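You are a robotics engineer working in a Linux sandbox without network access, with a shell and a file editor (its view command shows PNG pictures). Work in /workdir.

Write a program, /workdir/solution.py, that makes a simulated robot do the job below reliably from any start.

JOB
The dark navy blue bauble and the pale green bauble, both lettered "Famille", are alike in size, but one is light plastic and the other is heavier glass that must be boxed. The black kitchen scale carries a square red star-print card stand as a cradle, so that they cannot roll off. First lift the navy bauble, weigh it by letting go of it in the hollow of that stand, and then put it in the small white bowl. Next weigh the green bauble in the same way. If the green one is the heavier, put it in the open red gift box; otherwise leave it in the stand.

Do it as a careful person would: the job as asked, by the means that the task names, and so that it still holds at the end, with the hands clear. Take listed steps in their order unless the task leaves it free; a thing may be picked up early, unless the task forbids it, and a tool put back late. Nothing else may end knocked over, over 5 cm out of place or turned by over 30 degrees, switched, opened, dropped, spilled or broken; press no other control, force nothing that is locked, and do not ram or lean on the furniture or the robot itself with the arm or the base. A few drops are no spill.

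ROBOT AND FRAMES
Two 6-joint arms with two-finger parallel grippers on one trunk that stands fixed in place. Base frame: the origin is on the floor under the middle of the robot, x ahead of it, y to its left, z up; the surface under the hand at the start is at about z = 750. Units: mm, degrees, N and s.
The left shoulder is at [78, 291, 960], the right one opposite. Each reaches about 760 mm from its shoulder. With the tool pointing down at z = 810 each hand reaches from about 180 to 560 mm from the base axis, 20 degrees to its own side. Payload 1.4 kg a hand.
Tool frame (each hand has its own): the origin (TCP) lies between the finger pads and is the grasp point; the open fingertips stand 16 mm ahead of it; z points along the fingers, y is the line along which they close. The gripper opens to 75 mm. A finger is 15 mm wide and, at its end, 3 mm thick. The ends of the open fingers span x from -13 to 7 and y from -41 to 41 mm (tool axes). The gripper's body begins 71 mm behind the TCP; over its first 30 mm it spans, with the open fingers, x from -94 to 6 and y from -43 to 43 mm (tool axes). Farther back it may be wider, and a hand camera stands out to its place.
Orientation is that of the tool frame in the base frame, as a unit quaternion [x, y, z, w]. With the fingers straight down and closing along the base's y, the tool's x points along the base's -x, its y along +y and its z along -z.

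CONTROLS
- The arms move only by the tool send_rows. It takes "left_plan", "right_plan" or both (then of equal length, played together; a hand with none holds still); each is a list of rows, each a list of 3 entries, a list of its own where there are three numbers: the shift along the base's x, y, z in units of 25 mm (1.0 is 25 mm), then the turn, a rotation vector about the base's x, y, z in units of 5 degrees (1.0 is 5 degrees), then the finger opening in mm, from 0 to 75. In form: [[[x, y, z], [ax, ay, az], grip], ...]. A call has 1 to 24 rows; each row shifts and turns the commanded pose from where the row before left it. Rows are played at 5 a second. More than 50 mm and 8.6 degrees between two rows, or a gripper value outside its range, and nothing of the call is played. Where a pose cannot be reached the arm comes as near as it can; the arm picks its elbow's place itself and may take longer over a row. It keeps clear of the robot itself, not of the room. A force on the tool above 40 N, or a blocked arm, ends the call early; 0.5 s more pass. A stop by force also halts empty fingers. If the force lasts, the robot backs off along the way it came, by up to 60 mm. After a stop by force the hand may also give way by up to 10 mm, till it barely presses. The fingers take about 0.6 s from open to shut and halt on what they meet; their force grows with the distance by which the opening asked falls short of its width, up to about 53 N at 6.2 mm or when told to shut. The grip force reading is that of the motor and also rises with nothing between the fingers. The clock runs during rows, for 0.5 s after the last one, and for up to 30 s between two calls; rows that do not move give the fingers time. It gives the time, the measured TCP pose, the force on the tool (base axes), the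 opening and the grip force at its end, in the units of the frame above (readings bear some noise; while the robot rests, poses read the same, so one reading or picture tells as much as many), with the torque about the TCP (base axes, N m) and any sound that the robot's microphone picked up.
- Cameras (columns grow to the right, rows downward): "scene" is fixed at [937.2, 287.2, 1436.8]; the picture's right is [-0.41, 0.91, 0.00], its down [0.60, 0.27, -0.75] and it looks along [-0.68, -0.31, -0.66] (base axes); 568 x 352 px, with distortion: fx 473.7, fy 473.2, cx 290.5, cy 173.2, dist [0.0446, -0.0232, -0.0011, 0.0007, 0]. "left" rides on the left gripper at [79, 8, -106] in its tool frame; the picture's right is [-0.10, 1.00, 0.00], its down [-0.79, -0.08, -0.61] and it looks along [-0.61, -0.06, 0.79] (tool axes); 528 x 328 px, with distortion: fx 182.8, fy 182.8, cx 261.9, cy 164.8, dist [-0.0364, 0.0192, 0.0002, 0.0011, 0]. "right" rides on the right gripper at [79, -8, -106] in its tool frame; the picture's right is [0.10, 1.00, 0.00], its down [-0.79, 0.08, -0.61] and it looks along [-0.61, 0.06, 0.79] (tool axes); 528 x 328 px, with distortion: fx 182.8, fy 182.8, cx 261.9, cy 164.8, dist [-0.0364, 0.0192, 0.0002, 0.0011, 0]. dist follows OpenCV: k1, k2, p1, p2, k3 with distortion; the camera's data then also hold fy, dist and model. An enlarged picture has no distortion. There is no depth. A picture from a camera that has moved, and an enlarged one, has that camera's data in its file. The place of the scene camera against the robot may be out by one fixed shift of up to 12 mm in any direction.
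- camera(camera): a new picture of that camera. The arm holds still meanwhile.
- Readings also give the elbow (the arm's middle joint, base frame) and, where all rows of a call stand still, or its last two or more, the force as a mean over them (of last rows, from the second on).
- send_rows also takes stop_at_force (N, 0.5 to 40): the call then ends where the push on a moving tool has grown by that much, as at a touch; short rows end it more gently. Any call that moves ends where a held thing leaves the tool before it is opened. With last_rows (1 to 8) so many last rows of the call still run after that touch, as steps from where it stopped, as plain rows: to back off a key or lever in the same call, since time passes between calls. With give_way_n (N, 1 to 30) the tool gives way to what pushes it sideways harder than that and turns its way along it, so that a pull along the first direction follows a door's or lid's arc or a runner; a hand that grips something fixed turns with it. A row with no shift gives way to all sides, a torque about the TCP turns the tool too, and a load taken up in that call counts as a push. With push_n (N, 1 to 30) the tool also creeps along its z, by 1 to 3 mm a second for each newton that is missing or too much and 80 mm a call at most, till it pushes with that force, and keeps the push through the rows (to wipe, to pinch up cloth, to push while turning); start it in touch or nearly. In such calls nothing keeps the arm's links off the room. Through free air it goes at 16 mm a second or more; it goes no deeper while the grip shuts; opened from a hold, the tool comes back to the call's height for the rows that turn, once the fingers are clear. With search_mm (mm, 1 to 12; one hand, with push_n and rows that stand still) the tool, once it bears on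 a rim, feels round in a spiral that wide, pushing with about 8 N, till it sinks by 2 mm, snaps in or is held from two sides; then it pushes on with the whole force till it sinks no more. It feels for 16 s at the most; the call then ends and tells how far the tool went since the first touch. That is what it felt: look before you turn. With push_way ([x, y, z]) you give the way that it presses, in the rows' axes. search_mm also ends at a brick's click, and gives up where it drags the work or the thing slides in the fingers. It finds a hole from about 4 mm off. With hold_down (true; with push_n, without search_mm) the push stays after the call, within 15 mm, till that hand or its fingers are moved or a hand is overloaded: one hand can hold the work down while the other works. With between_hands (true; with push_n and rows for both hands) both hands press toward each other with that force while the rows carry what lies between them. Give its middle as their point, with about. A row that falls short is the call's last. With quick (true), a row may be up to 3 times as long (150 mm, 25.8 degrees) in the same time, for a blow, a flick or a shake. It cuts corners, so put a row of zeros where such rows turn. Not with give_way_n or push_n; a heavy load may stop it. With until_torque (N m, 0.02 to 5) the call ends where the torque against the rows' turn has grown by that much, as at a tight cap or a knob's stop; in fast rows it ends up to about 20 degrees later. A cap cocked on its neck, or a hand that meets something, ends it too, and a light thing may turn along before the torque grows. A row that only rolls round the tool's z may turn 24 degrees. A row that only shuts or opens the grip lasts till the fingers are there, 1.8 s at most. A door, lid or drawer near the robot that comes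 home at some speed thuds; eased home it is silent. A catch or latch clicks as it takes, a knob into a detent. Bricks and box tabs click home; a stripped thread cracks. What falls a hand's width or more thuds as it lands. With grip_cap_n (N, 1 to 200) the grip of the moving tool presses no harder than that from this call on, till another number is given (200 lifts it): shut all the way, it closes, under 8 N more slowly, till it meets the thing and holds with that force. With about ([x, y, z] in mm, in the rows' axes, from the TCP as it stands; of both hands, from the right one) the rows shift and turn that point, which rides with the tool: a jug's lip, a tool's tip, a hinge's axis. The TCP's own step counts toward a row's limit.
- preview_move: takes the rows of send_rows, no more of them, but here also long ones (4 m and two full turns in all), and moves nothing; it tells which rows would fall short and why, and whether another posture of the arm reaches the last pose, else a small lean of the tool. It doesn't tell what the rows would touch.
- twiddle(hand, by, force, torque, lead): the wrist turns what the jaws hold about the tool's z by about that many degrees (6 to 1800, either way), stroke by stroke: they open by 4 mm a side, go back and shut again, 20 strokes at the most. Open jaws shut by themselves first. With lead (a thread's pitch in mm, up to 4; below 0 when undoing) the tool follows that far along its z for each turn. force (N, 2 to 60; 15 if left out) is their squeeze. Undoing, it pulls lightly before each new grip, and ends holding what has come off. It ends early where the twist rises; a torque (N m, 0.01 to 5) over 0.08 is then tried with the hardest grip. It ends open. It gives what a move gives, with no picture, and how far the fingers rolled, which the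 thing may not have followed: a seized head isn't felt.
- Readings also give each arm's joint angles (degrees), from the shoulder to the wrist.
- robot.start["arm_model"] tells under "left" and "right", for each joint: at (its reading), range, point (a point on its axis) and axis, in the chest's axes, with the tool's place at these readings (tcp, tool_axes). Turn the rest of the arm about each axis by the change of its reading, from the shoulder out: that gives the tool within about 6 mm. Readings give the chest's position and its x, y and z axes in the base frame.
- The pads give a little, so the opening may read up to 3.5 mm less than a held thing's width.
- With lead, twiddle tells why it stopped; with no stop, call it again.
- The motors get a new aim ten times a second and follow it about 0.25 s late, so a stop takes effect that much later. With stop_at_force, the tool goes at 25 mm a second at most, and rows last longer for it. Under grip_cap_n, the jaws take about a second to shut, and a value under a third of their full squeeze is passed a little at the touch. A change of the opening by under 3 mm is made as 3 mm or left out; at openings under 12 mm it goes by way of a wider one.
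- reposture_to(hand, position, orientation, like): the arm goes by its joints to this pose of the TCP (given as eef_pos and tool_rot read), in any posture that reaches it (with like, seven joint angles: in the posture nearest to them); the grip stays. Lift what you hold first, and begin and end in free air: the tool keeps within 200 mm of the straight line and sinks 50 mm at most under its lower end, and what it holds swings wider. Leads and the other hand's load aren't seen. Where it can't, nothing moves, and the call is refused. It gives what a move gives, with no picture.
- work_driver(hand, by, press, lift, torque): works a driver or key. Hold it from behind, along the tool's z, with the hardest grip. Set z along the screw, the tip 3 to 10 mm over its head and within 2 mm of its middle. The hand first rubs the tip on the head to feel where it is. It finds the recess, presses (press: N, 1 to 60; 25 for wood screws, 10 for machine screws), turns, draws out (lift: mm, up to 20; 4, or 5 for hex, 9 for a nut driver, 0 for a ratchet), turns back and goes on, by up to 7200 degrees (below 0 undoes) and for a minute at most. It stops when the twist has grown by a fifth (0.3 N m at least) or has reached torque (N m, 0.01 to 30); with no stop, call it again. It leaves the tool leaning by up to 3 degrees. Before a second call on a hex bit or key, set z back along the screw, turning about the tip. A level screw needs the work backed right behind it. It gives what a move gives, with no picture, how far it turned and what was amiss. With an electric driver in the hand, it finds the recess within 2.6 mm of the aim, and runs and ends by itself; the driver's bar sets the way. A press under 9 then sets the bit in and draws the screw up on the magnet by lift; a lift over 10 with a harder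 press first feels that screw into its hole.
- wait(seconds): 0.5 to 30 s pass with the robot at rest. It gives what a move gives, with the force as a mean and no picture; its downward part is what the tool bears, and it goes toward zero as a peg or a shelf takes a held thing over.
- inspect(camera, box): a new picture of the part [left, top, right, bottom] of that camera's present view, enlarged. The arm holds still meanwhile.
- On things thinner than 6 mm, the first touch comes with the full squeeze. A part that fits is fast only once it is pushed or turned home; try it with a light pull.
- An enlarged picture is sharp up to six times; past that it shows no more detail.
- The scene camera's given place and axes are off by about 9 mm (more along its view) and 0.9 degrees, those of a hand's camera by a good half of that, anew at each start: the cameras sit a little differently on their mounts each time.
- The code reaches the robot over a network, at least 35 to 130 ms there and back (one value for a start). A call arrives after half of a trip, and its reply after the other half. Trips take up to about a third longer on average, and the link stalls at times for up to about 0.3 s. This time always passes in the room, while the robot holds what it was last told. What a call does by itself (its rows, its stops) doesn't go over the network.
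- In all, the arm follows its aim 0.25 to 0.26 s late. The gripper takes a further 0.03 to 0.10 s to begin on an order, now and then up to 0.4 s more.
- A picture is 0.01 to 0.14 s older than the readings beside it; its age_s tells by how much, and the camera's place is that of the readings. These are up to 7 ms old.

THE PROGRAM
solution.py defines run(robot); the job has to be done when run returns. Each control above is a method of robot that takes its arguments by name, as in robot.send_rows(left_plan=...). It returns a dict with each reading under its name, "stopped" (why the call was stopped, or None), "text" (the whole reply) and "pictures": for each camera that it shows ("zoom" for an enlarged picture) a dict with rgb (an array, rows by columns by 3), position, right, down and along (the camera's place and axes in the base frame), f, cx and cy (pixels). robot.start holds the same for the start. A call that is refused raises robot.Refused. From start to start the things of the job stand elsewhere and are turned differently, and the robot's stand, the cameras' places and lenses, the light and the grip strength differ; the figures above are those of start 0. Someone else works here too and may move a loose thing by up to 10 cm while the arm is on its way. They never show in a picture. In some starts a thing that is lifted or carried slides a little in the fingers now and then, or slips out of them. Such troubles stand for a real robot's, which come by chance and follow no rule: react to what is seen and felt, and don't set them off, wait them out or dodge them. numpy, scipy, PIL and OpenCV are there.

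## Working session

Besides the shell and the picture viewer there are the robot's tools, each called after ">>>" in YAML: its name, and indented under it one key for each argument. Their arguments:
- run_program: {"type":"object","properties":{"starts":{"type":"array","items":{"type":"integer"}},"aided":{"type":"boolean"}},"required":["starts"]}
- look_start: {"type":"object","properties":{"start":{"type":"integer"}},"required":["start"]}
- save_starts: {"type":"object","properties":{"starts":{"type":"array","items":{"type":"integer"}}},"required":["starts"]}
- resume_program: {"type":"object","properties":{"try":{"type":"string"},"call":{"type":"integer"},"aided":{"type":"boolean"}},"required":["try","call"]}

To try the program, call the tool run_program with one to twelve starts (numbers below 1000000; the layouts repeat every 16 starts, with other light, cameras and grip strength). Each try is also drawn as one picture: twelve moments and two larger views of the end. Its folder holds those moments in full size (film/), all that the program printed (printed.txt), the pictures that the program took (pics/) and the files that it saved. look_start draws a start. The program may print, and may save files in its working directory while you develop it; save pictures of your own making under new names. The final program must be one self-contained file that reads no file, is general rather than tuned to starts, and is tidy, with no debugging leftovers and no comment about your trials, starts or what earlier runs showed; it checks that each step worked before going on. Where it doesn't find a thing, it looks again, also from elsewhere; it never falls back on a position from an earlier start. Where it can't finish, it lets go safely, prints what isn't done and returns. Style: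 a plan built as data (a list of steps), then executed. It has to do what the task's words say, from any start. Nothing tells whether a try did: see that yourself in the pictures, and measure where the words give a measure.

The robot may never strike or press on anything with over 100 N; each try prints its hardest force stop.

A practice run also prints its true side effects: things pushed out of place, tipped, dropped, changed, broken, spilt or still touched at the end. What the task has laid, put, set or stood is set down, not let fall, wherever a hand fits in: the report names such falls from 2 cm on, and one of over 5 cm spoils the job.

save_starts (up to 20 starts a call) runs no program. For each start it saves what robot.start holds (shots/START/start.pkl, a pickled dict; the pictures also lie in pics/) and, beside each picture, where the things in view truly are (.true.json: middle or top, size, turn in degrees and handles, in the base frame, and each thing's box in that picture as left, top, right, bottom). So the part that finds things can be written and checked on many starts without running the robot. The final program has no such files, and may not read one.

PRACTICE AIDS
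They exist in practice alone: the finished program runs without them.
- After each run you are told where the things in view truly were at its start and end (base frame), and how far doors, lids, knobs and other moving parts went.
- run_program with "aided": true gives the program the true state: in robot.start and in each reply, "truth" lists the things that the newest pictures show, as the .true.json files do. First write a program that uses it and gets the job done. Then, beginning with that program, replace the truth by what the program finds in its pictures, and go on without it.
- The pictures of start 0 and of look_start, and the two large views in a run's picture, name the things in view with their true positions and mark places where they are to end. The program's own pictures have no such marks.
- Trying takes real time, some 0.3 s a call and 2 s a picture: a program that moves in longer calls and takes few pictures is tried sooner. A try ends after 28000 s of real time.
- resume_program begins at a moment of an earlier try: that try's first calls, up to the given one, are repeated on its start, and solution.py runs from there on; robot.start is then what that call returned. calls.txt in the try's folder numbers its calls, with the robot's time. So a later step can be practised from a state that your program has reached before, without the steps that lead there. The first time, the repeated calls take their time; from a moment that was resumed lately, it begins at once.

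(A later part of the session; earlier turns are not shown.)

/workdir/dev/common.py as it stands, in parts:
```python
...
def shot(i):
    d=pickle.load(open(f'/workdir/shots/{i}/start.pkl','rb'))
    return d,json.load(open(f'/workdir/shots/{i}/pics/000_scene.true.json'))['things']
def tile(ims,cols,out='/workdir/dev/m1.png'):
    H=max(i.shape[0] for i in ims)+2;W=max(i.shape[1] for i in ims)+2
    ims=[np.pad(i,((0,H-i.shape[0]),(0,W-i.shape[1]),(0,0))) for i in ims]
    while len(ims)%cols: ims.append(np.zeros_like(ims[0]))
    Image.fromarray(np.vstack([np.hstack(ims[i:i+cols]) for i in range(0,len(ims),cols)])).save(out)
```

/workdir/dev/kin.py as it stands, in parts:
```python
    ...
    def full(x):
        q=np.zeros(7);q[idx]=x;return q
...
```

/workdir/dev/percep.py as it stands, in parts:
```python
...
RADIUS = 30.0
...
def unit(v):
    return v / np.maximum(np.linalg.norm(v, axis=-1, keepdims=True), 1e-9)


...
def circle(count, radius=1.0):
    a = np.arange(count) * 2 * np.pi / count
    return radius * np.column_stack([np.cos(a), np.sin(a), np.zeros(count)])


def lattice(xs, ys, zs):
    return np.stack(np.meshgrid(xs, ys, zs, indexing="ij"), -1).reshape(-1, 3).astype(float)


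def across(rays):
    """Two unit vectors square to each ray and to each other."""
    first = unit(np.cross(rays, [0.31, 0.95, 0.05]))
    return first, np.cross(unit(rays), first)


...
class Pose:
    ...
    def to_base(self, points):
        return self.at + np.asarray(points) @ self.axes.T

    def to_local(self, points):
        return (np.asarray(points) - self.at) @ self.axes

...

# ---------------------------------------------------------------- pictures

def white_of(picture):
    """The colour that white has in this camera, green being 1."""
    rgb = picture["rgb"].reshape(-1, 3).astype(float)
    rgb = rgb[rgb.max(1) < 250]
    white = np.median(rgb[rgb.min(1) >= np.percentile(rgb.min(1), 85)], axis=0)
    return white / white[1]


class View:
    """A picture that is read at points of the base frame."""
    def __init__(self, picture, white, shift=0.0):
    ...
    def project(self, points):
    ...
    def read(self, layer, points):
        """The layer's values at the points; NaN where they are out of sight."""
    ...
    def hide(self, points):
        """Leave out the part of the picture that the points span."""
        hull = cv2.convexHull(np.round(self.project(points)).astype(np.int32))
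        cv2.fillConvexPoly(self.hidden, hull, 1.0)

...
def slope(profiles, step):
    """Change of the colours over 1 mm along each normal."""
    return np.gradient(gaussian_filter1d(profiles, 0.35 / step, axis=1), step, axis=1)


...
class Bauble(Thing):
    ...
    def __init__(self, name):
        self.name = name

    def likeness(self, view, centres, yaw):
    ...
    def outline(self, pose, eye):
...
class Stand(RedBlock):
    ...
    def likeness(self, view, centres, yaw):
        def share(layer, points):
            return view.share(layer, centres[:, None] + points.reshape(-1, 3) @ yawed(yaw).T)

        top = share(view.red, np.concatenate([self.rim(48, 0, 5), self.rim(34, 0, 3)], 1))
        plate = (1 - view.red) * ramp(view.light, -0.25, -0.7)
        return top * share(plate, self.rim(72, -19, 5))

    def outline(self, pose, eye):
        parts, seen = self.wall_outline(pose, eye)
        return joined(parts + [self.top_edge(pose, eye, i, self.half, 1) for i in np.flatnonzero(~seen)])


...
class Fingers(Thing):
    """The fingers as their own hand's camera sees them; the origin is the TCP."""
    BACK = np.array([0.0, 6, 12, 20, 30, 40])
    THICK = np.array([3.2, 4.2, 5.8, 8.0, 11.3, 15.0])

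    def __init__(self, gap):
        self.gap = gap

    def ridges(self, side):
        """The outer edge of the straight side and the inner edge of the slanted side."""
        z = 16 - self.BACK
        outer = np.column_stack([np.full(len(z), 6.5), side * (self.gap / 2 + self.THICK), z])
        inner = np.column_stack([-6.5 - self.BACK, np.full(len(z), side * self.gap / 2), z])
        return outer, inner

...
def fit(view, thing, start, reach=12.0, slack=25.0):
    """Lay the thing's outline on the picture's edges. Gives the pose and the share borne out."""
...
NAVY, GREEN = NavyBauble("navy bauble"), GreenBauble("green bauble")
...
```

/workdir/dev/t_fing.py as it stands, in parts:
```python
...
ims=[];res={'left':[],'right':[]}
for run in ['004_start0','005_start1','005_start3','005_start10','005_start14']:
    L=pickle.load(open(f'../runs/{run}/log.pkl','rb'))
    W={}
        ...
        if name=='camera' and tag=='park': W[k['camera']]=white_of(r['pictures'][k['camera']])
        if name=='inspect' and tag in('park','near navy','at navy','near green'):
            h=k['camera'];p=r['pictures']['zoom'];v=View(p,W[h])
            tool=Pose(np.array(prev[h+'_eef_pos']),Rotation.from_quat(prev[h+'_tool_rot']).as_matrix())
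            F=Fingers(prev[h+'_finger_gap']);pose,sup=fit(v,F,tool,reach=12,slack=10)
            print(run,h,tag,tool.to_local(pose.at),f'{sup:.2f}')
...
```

View /workdir/dev/m1.png

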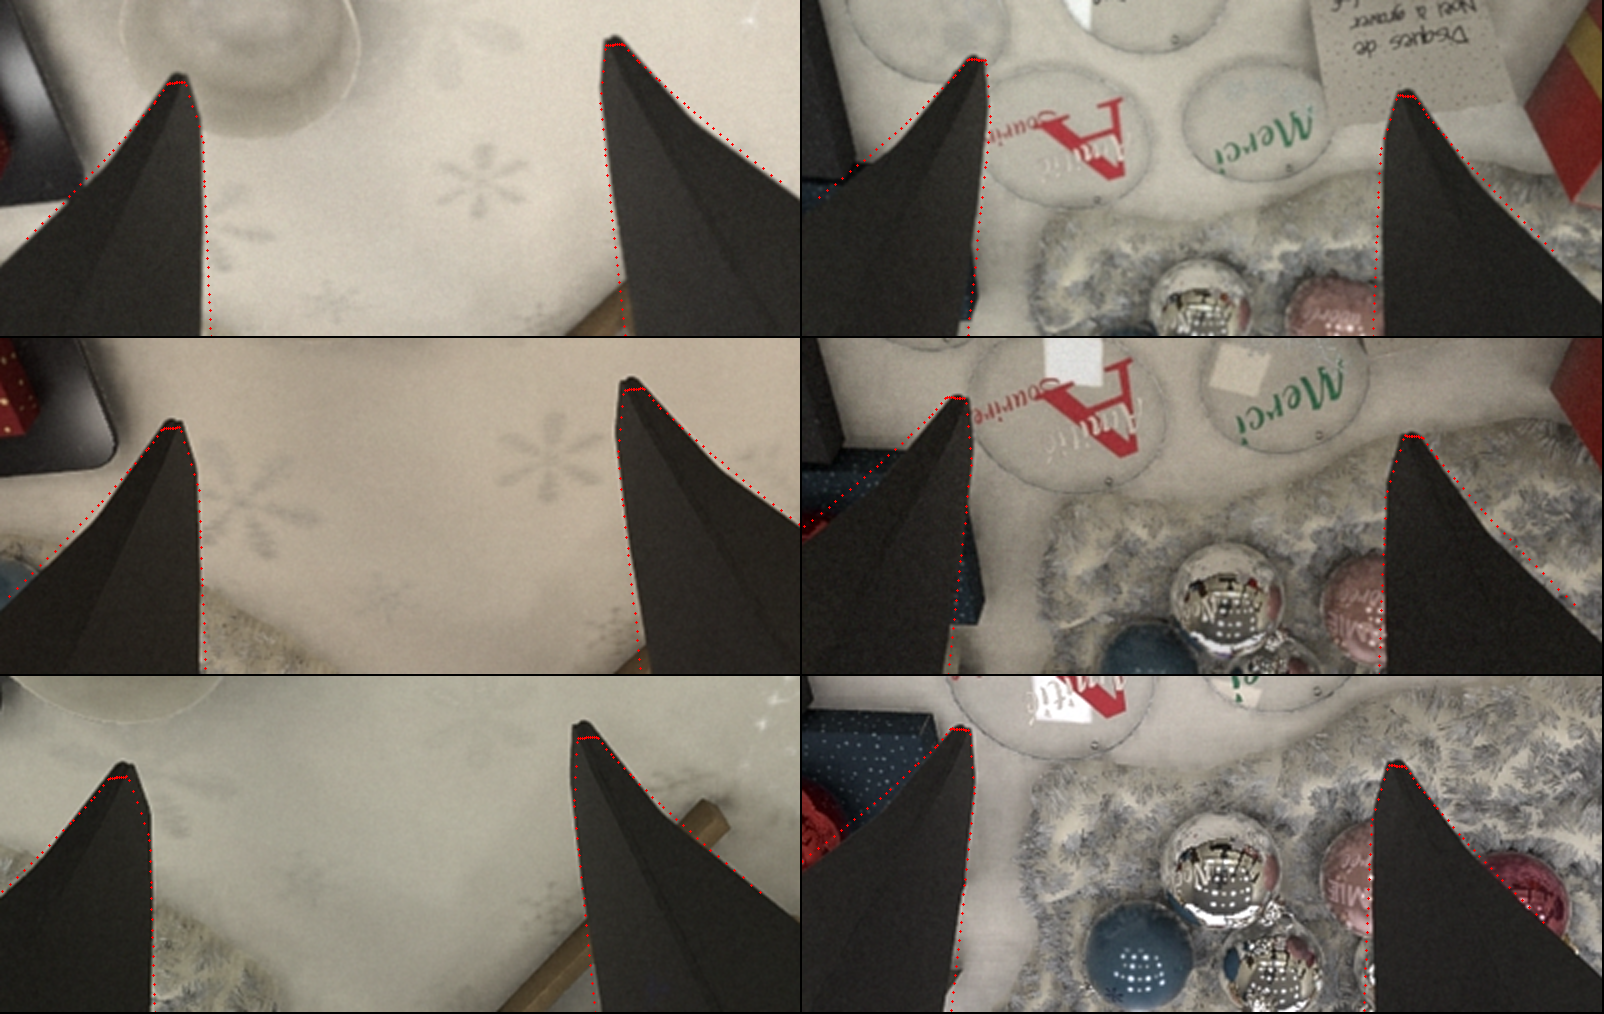

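```bash
cd /workdir/dev; python3 - <<'E'
s=open('percep.py').read()
s=s.replace('''    THICK = np.array([3.2, 4.2, 5.8, 8.0, 11.3, 15.0])
''','''    THICK = np.array([3.2, 4.2, 5.8, 8.0, 11.3, 15.0])
    FLARE = np.array([0.0, 0, 0, 0, 0, 0])
''').replace("np.full(len(z), side * self.gap / 2), z])","side * (self.gap / 2 + self.FLARE), z])")
open('percep.py','w').write(s)
E
cat > t_ba.py <<'E'
from common import *
from percep import *
from scipy.optimize import least_squares
np.set_printoptions(precision=2)
D=[]
for run in ['004_start0','005_start1','005_start3','005_start10','005_start14']:
    L=pickle.load(open(f'../runs/{run}/log.pkl','rb'))
    W={}
    for name,tag,k,r,prev in L:
        if name=='camera' and tag=='park': W[k['camera']]=white_of(r['pictures'][k['camera']])
        if name=='inspect' and tag in('park','near navy','at navy'):
            h=k['camera'];v=View(r['pictures']['zoom'],W[h])
            tool=Pose(np.array(prev[h+'_eef_pos']),Rotation.from_quat(prev[h+'_tool_rot']).as_matrix())
            D.append([run+h,v,tool,prev[h+'_finger_gap']])
keys=sorted({d[0] for d in D})
T={}
for d in D:
    if d[0] not in T: T[d[0]]=d[2].to_local(fit(d[1],Fingers(d[3]),d[2],12,10)[0].at)
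import percep
def seg(start,end,outward,eye,spacing=3.0):
    points = start + np.linspace(0.06, 0.94, 5)[:, None] * (end - start)
    normals = unit(np.cross(end - start, points - eye))
    return points, normals * np.sign(normals @ outward)[:, None]
percep.segment=seg
x=np.r_[Fingers.THICK,Fingers.FLARE,np.concatenate([T[k] for k in keys])]
def outl(x,d):
    F=Fingers(d[3]);F.THICK=x[:6];F.FLARE=x[6:12];i=12+3*keys.index(d[0])
    return F.outline(Pose(d[2].to_base(x[i:i+3]),d[2].axes),d[1].eye)
for it,rng in enumerate((3,2,1.5,1,1)):
    obs=[]
    for d in D:
        P,N=outl(x,d);off=np.arange(-rng,rng+.01,.1)
        pr=d[1].read(d[1].rgb,P[:,None]+off[:,None]*N[:,None]);e=np.nan_to_num(slope(pr,.1).mean(2))
        j=e.argmax(1);ok=(e.max(1)>25)&(j>0)&(j<len(off)-1)
        obs.append((P+off[j][:,None]*N,ok))
    def f(x):
        r=[]
        for d,(Q,ok) in zip(D,obs):
            P,N=outl(x,d);r.append(((P-Q)*N).sum(1)[ok])
        return np.r_[np.concatenate(r),x[6]*30,x[12:]*.05]
    s=least_squares(f,x,loss='soft_l1',f_scale=.2,max_nfev=6);x=s.x
    print(x[:6],x[6:12],np.median(abs(s.fun)),x[12:].reshape(-1,3).mean(0),x[12:].reshape(-1,3).std(0))
for i,k in enumerate(keys): print(k,x[12+3*i:15+3*i])
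E
python3 t_ba.py
```

```text
[ 2.79  3.82  4.87  6.2   8.87 12.96] [0.01 0.43 0.47 1.03 1.89 6.98] 0.21677655286229539 [ 1.62  1.11 -2.83] [2.71 2.72 3.32]
[ 2.78  3.89  4.92  6.25  8.67 13.06] [0.2  0.57 0.58 1.27 1.94 1.06] 0.1965255533395049 [ 1.44  1.12 -2.33] [2.73 2.73 3.26]
[ 2.76  3.89  4.93  6.24  8.63 13.07] [0.23 0.57 0.6  1.3  1.91 1.82] 0.19556242278834096 [ 1.43  1.12 -2.3 ] [2.74 2.73 3.25]
[ 2.73  3.85  4.89  6.22  8.56 13.05] [0.22 0.56 0.6  1.3  1.91 1.43] 0.18894298965916356 [ 1.46  1.12 -2.32] [2.75 2.73 3.23]
[ 2.69  3.86  4.88  6.2   8.56 13.04] [ 0.21  0.55  0.6   1.29  1.93 -0.42] 0.1933687477167776 [ 1.47  1.12 -2.34] [2.76 2.73 3.22]
004_start0left [1.7  1.34 2.36]
004_start0right [-1.49  1.41 -0.41]
005_start10left [ 3.63  2.87 -4.75]
005_start10right [3.34 3.62 1.6 ]
005_start14left [-0.62  0.61  0.15]
005_start14right [-3.71  4.71 -7.06]
005_start1left [ 4.68  2.7  -4.45]
005_start1right [ 1.96 -0.07 -5.61]
005_start3left [ 5.32 -5.63 -5.12]
005_start3right [-0.1  -0.38 -0.09]
```

```bash
cd /workdir/dev; python3 - <<'E'
s=open('percep.py').read()
i=s.index("    BACK = np");j=s.index("    def __init__(self, gap)")
s=s[:i]+'''    BACK = np.array([0.0, 6.0, 12.0, 20.0, 30.0])
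    THICK = np.array([2.8, 3.9, 4.9, 6.2, 8.6])
    FLARE = np.array([0.1, 0.5, 0.6, 1.3, 1.9])

'''+s[j:]
s+='''

def hide_hand(view, tool, gap):
    """Leave out the fingers and the gripper's body."""
    for side in (-1, 1):
        inner, outer = gap / 2 - 1.5, gap / 2 + 2
        view.hide(tool.to_base([[x, side * y, z] for x, y, z in (
            (9, inner, 18), (9, outer + 3, 18), (-9, inner, 18), (9, outer + 13, -20),
            (9, outer + 30, -50), (-75, inner, -45), (9, inner, -60))]))
    view.hide(tool.to_base(lattice((-96, 9), (-75, 75), (-46, -100))))


def hide_bauble(view, centre):
    first, second = across(centre - view.eye)
    ring = circle(24, RADIUS + 3.5)
    view.hide(centre + ring[:, :1] * first + ring[:, 1:2] * second)
'''
open('percep.py','w').write(s)
E
cat > t_fing2.py <<'E'
from common import *
from percep import *
o=[]
for i in range(20):
    d,_=shot(i)
    for h in('left','right'):
        p=d['pictures'][h];v=View(p,white_of(p))
        tool=Pose(np.array(d[h+'_eef_pos']),Rotation.from_quat(d[h+'_tool_rot']).as_matrix())
        pose,sup=fit(v,Fingers(d[h+'_finger_gap']),tool,14,10);o.append(np.r_[tool.to_local(pose.at),sup])
o=np.array(o);print(o.T);g=o[:,3]>.8;print(o[g].mean(0),o[g].std(0),g.sum())
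E
python3 t_fing2.py
cat > t_ball.py <<'E'
from common import *
from percep import *
import sys
ims=[]
for run in ['004_start0','005_start1','005_start3','005_start10','005_start14']:
    L=pickle.load(open(f'../runs/{run}/log.pkl','rb'))
    W={};S={};cur=None;line=''
    for name,tag,k,r,prev in L:
        if name=='camera' and tag=='park': W[k['camera']]=white_of(r['pictures'][k['camera']])
        if name!='inspect' or k['camera']=='scene' or tag=='display': continue
        h=k['camera'];p=r['pictures']['zoom'];gap=prev[h+'_finger_gap']
        tool=Pose(np.array(prev[h+'_eef_pos']),Rotation.from_quat(prev[h+'_tool_rot']).as_matrix())
        if tag=='park':
            S[h]=tool.to_local(fit(View(p,W[h]),Fingers(gap),tool,14,10)[0].at);continue
        v=View(p,W[h],-tool.axes@S[h]);hide_hand(v,tool,gap)
        a,b=tag.split()
        if b in('navy','green'): cur=b
        th=NAVY if cur=='navy' else GREEN
        dz={'far':125,'near':59}.get(a,4) if b==cur else 4
        C=tool.to_base(lattice(np.arange(-30,31,4),np.arange(-30,31,4),[dz]))
        sc=th.likeness(v,C,0);pose,sup=fit(v,th,Pose(C[sc.argmax()],np.eye(3)),10,25)
        if a=='far': print(line);line=f'{run} {h} {cur}: '
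        line+=f'{a[:2]}{b[:2]}{tool.to_local(pose.at)} {sc.max():.2f} {sup:.2f} '
        im=p['rgb'].copy();im[v.hidden>0]//=2
        for u in v.project(th.outline(pose,v.eye)[0])[::2]: cv2.circle(im,tuple(int(round(a)) for a in u),1,(255,255,0),-1)
        if cur=='green' and a in('near','lifted') and run!='005_start3': ims.append(im[:,100:430])
    print(line)
tile(ims[:20],5)
E
python3 t_ball.py
```

```text
[[  1.8  -1.    4.2  -7.9   0.3  -3.3   5.1   0.9   0.7  -9.3  -0.1  -2.   -6.9   1.4   3.9  -1.5   9.1   0.8  -1.4   4.    3.8   3.5   4.1  -5.   -4.1  -1.4 -10.3  -9.4  -0.3  -3.  -10.6   1.9
   12.8  -5.5   1.3   1.4   0.7  13.2  -7.9  -1.9]
 [  1.    1.3   2.5   5.9  -2.5   3.7  -6.   -1.4  -0.3   1.8  -0.9  -4.5  -0.3  -1.1  -5.1   0.3   4.9   0.1  -4.4   0.8   2.8   2.5  -4.4  -0.4  -3.5  -6.1  -4.4  -0.7   0.5   4.9   2.9  -2.3
   -0.    0.4  -1.3  -3.8   7.4   4.6  -1.8  -2.1]
 [  1.7  -0.3  -4.4  10.5  -5.6  -1.9  -5.9  -0.6   1.1  10.5   0.5   1.7   5.   -3.1  -4.3   8.9  -9.6   1.4  -1.4  -6.3  -4.6   1.6  -0.3  -3.   10.5   4.   13.8  14.6  -0.3  -7.6   5.1  -4.5
  -11.4  -1.7   3.5  -8.4   0.1  -1.6   5.2  -1.6]
 [  0.9   0.9   1.    0.7   1.    0.7   1.    0.9   1.    0.8   1.    0.9   1.    1.    1.    1.    1.    1.    1.    0.9   1.    0.7   1.    0.9   1.    1.    1.    0.7   1.    0.7   0.9   0.8
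    1.    0.8   1.    1.    1.    0.7   1.    1. ]]
[-0.2 -0.9 -0.1  1. ] [5.1 3.1 5.8 0. ] 33

004_start0 right navy: fana[  7.9   6.8 137.1] 0.79 1.00 nena[ 2.4  0.3 63.7] 0.79 1.00 atna[-0.3 -1.9  6.9] 0.81 1.00 shna[-0.7 -0.5  4.4] 0.75 1.00 lina[-0.6 -0.6  4.6] 0.73 1.00 nest[-0.6  0.4  7.4] 0.66 1.00 atst[ 1.3 -1.   5.9] 0.64 1.00 
004_start0 left navy: fana[  1.6  -2.7 133.8] 0.86 1.00 nena[ 2.3  2.8 64.7] 0.82 1.00 atna[0.6 0.6 8.8] 0.86 0.97 shna[-0.1 -0.   7.7] 0.81 1.00 lina[-0.3 -0.2  8.2] 0.83 1.00 nebo[-0.2  0.2  8.5] 0.78 1.00 atbo[-0.1 -0.1  8.3] 0.68 1.00 
004_start0 right green: fagr[  5.2   3.4 134.1] 0.86 0.98 negr[ 0.4 -1.3 68. ] 0.89 1.00 atgr[ 2.4 -3.6  8.9] 0.94 1.00 shgr[1.  0.2 7.3] 0.93 0.99 ligr[0.6 1.4 9. ] 0.93 1.00 nest[ 0.4 -0.5  7.4] 0.89 1.00 atst[0.  0.5 8.6] 0.79 1.00 
004_start0 right green: fagr[  8.1   1.7 120. ] 0.88 1.00 negr[ 4.4 -2.3 61.2] 0.87 1.00 atgr[ 0.8 -3.9  6.1] 0.84 1.00 shgr[ 1.1 -0.2  5.5] 0.84 1.00 ligr[ 0.9 -0.7  5.7] 0.97 1.00 nebo[ 2.1  0.3 10.2] 0.96 1.00 atbo[-26.6  10.9  18.9] 0.73 0.66 

005_start1 right navy: fana[ -0.3   4.2 135.5] 0.82 1.00 nena[ 1.2  1.6 64.7] 0.80 1.00 atna[-0.1  0.2  8.4] 0.78 1.00 shna[-1.9  0.9  4.5] 0.75 1.00 lina[-2.   0.3  5. ] 0.75 1.00 nest[-2.6  0.6  5.5] 0.71 1.00 atst[-3.3  1.   5.9] 0.64 1.00 
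005_start1 left navy: fana[ -6.2  -8.3 132.2] 0.81 1.00 nena[-1.  -4.9 64.8] 0.87 1.00 atna[ 2.7 -6.3  9.2] 0.89 1.00 shna[2.  0.1 8.5] 0.89 1.00 lina[1.7 0.6 8.7] 0.87 1.00 nebo[ 1.4 -0.   9.3] 0.72 1.00 atbo[ 1.9 -0.1  8.7] 0.64 1.00 
005_start1 right green: fagr[ -1.5   4.2 131. ] 0.85 0.98 negr[-0.4  1.  62.9] 0.88 1.00 atgr[-0.5 -0.7  8.5] 0.92 1.00 shgr[-0.3  0.6  9.3] 0.91 1.00 ligr[-1.6  1.7 10.3] 0.89 1.00 nest[-3.5  2.9 11.5] 0.91 1.00 atst[-1.6  0.6 12. ] 0.87 0.97 
005_start1 right green: fagr[ -6.7   1.8 122.6] 0.88 1.00 negr[-1.9 -0.1 59.2] 0.88 0.99 atgr[-5.  -0.5  5.6] 0.95 1.00 shgr[-5.5  1.3  6.4] 0.94 1.00 ligr[-5.3  0.6  6.3] 0.96 1.00 nebo[-2.2 -0.4  3.1] 0.96 1.00 atbo[-23.4   4.3   8.3] 0.78 0.80 

005_start3 right navy: fana[ -1.2  -0.4 133.1] 0.82 1.00 nena[ 1.5 -0.2 64.3] 0.83 1.00 atna[ 1.6 -1.9  7.2] 0.80 1.00 shna[-0.3  0.5  5.2] 0.85 1.00 lina[-0.3  0.7  5.7] 0.81 1.00 nest[-0.4  0.8  5.8] 0.73 1.00 atst[-1.3  0.9  6.1] 0.71 1.00 
005_start3 left navy: fana[  7.4  -5.9 128.3] 0.82 1.00 nena[ 6.2 -4.5 61.3] 0.78 1.00 atna[ 4.8 -3.6  5.7] 0.81 1.00 shna[4.3 0.2 3.4] 0.80 1.00 lina[3.9 0.4 3.6] 0.77 1.00 nebo[ 4.8 -0.   3.4] 0.75 1.00 atbo[ 4.6 -0.1  3.2] 0.73 1.00 
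005_start3 right green: fagr[-12.8 -24.4 105.5] 0.00 0.17 negr[ -8.8 -10.4  69. ] 0.87 1.00 atgr[-34.4 -12.7  12.9] 0.84 1.00 shgr[-30.  18.   4.] 0.40 0.00 ligr[ -7.9 -17.5  -3.7] 0.29 0.90 nest[-22.  -49.7  24.2] 0.00 0.65 atst[-40.1 -49.9  19.7] 0.00 0.68 
005_start3 right green: fagr[-35.4 -25.2 124.3] 0.00 0.00 negr[-35.  -17.4  52. ] 0.00 0.25 atgr[-22.  -36.5  11.6] 0.00 0.04 shgr[-35.4 -26.8  24.1] 0.00 0.25 

005_start10 right navy: fana[ 20.3  -1.2 135.5] 0.80 1.00 nena[12.4 -4.8 63.1] 0.79 1.00 atna[ 8.4 -6.5  7.4] 0.82 1.00 shna[11.8  0.9  4.7] 0.83 1.00 lina[11.5  0.4  4.1] 0.84 1.00 nest[11.1  1.2  4.6] 0.79 1.00 atst[11.2  1.3  4. ] 0.71 1.00 
005_start10 left navy: fana[  1.5   0.5 129.1] 0.79 1.00 nena[ 2.6  3.2 62. ] 0.81 1.00 atna[1.5 1.  7. ] 0.83 1.00 shna[1.5 0.4 6.9] 0.76 1.00 lina[1.2 0.1 7. ] 0.75 1.00 nebo[2.2 0.1 7.3] 0.75 1.00 atbo[ 2.3 -0.2  6.9] 0.70 1.00 
005_start10 right green: fagr[ 10.9  -0.7 137. ] 0.88 0.98 negr[ 8.6 -4.  67.9] 0.87 1.00 atgr[ 5.3 -5.4 11.5] 0.84 1.00 shgr[ 5.9  0.6 11.1] 0.86 1.00 ligr[ 4.2  0.5 13.7] 0.86 1.00 nest[ 3.8  1.3 12.9] 0.88 1.00 atst[ 5.1  1.  10.1] 0.78 1.00 
005_start10 right green: fagr[ 15.6 -14.1 121.6] 0.91 1.00 negr[ 15.5 -12.1  60.6] 0.88 1.00 atgr[ 7.6 -7.   7.1] 0.91 1.00 shgr[10.   1.7  6.7] 0.91 1.00 ligr[11.4  0.3  5.7] 0.94 1.00 nebo[12.2  0.4  5.5] 0.95 1.00 atbo[-19.4 -15.1  16.2] 0.63 0.83 

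005_start14 right navy: fana[ -2.3   7.8 132.9] 0.78 1.00 nena[-2.4  4.2 62.7] 0.75 1.00 atna[-13.1  -2.2  -4. ] 0.81 1.00 shna[-14.  -2.   4.] 0.85 0.00 lina[-14.  -2.   4.] 0.84 0.00 nest[-18.  -2.   4.] 0.74 0.00 atst[-26.   2.   4.] 0.72 0.00 
005_start14 left navy: fana[  7.9   0.2 130.1] 0.80 1.00 nena[ 4.3  3.6 65.1] 0.80 1.00 atna[1.  1.9 8.9] 0.86 1.00 shna[0.7 0.2 8. ] 0.84 1.00 lina[ 0.1 -0.1  8.2] 0.88 1.00 nebo[ 0.8 -0.2  8.4] 0.81 1.00 atbo[ 0.6 -0.2  8.2] 0.77 1.00 
005_start14 right green: fagr[ -7.6   0.7 132.8] 0.87 1.00 negr[-2.6  0.2 63. ] 0.87 0.99 atgr[-5.3 -1.1  7.6] 0.94 0.98 shgr[-9.8 -3.  13.8] 0.91 0.80 ligr[-4.7  1.9  7.6] 0.90 1.00 nest[-20.2   5.2  41.1] 0.85 0.79 atst[-16.8   2.7  40.6] 0.79 0.79 
005_start14 right green: fagr[-12.    1.3 119.3] 0.83 1.00 negr[-3.4  1.  61.7] 0.82 1.00 atgr[ 4.8  1.4 10.9] 0.85 1.00 shgr[ 5.2 -0.6 10.8] 0.78 1.00 ligr[ 5.  -1.  10.6] 0.92 1.00 nebo[ 4.4 -0.9 11.6] 0.81 1.00 atbo[-26.   2.   4.] 0.40 0.00 
```

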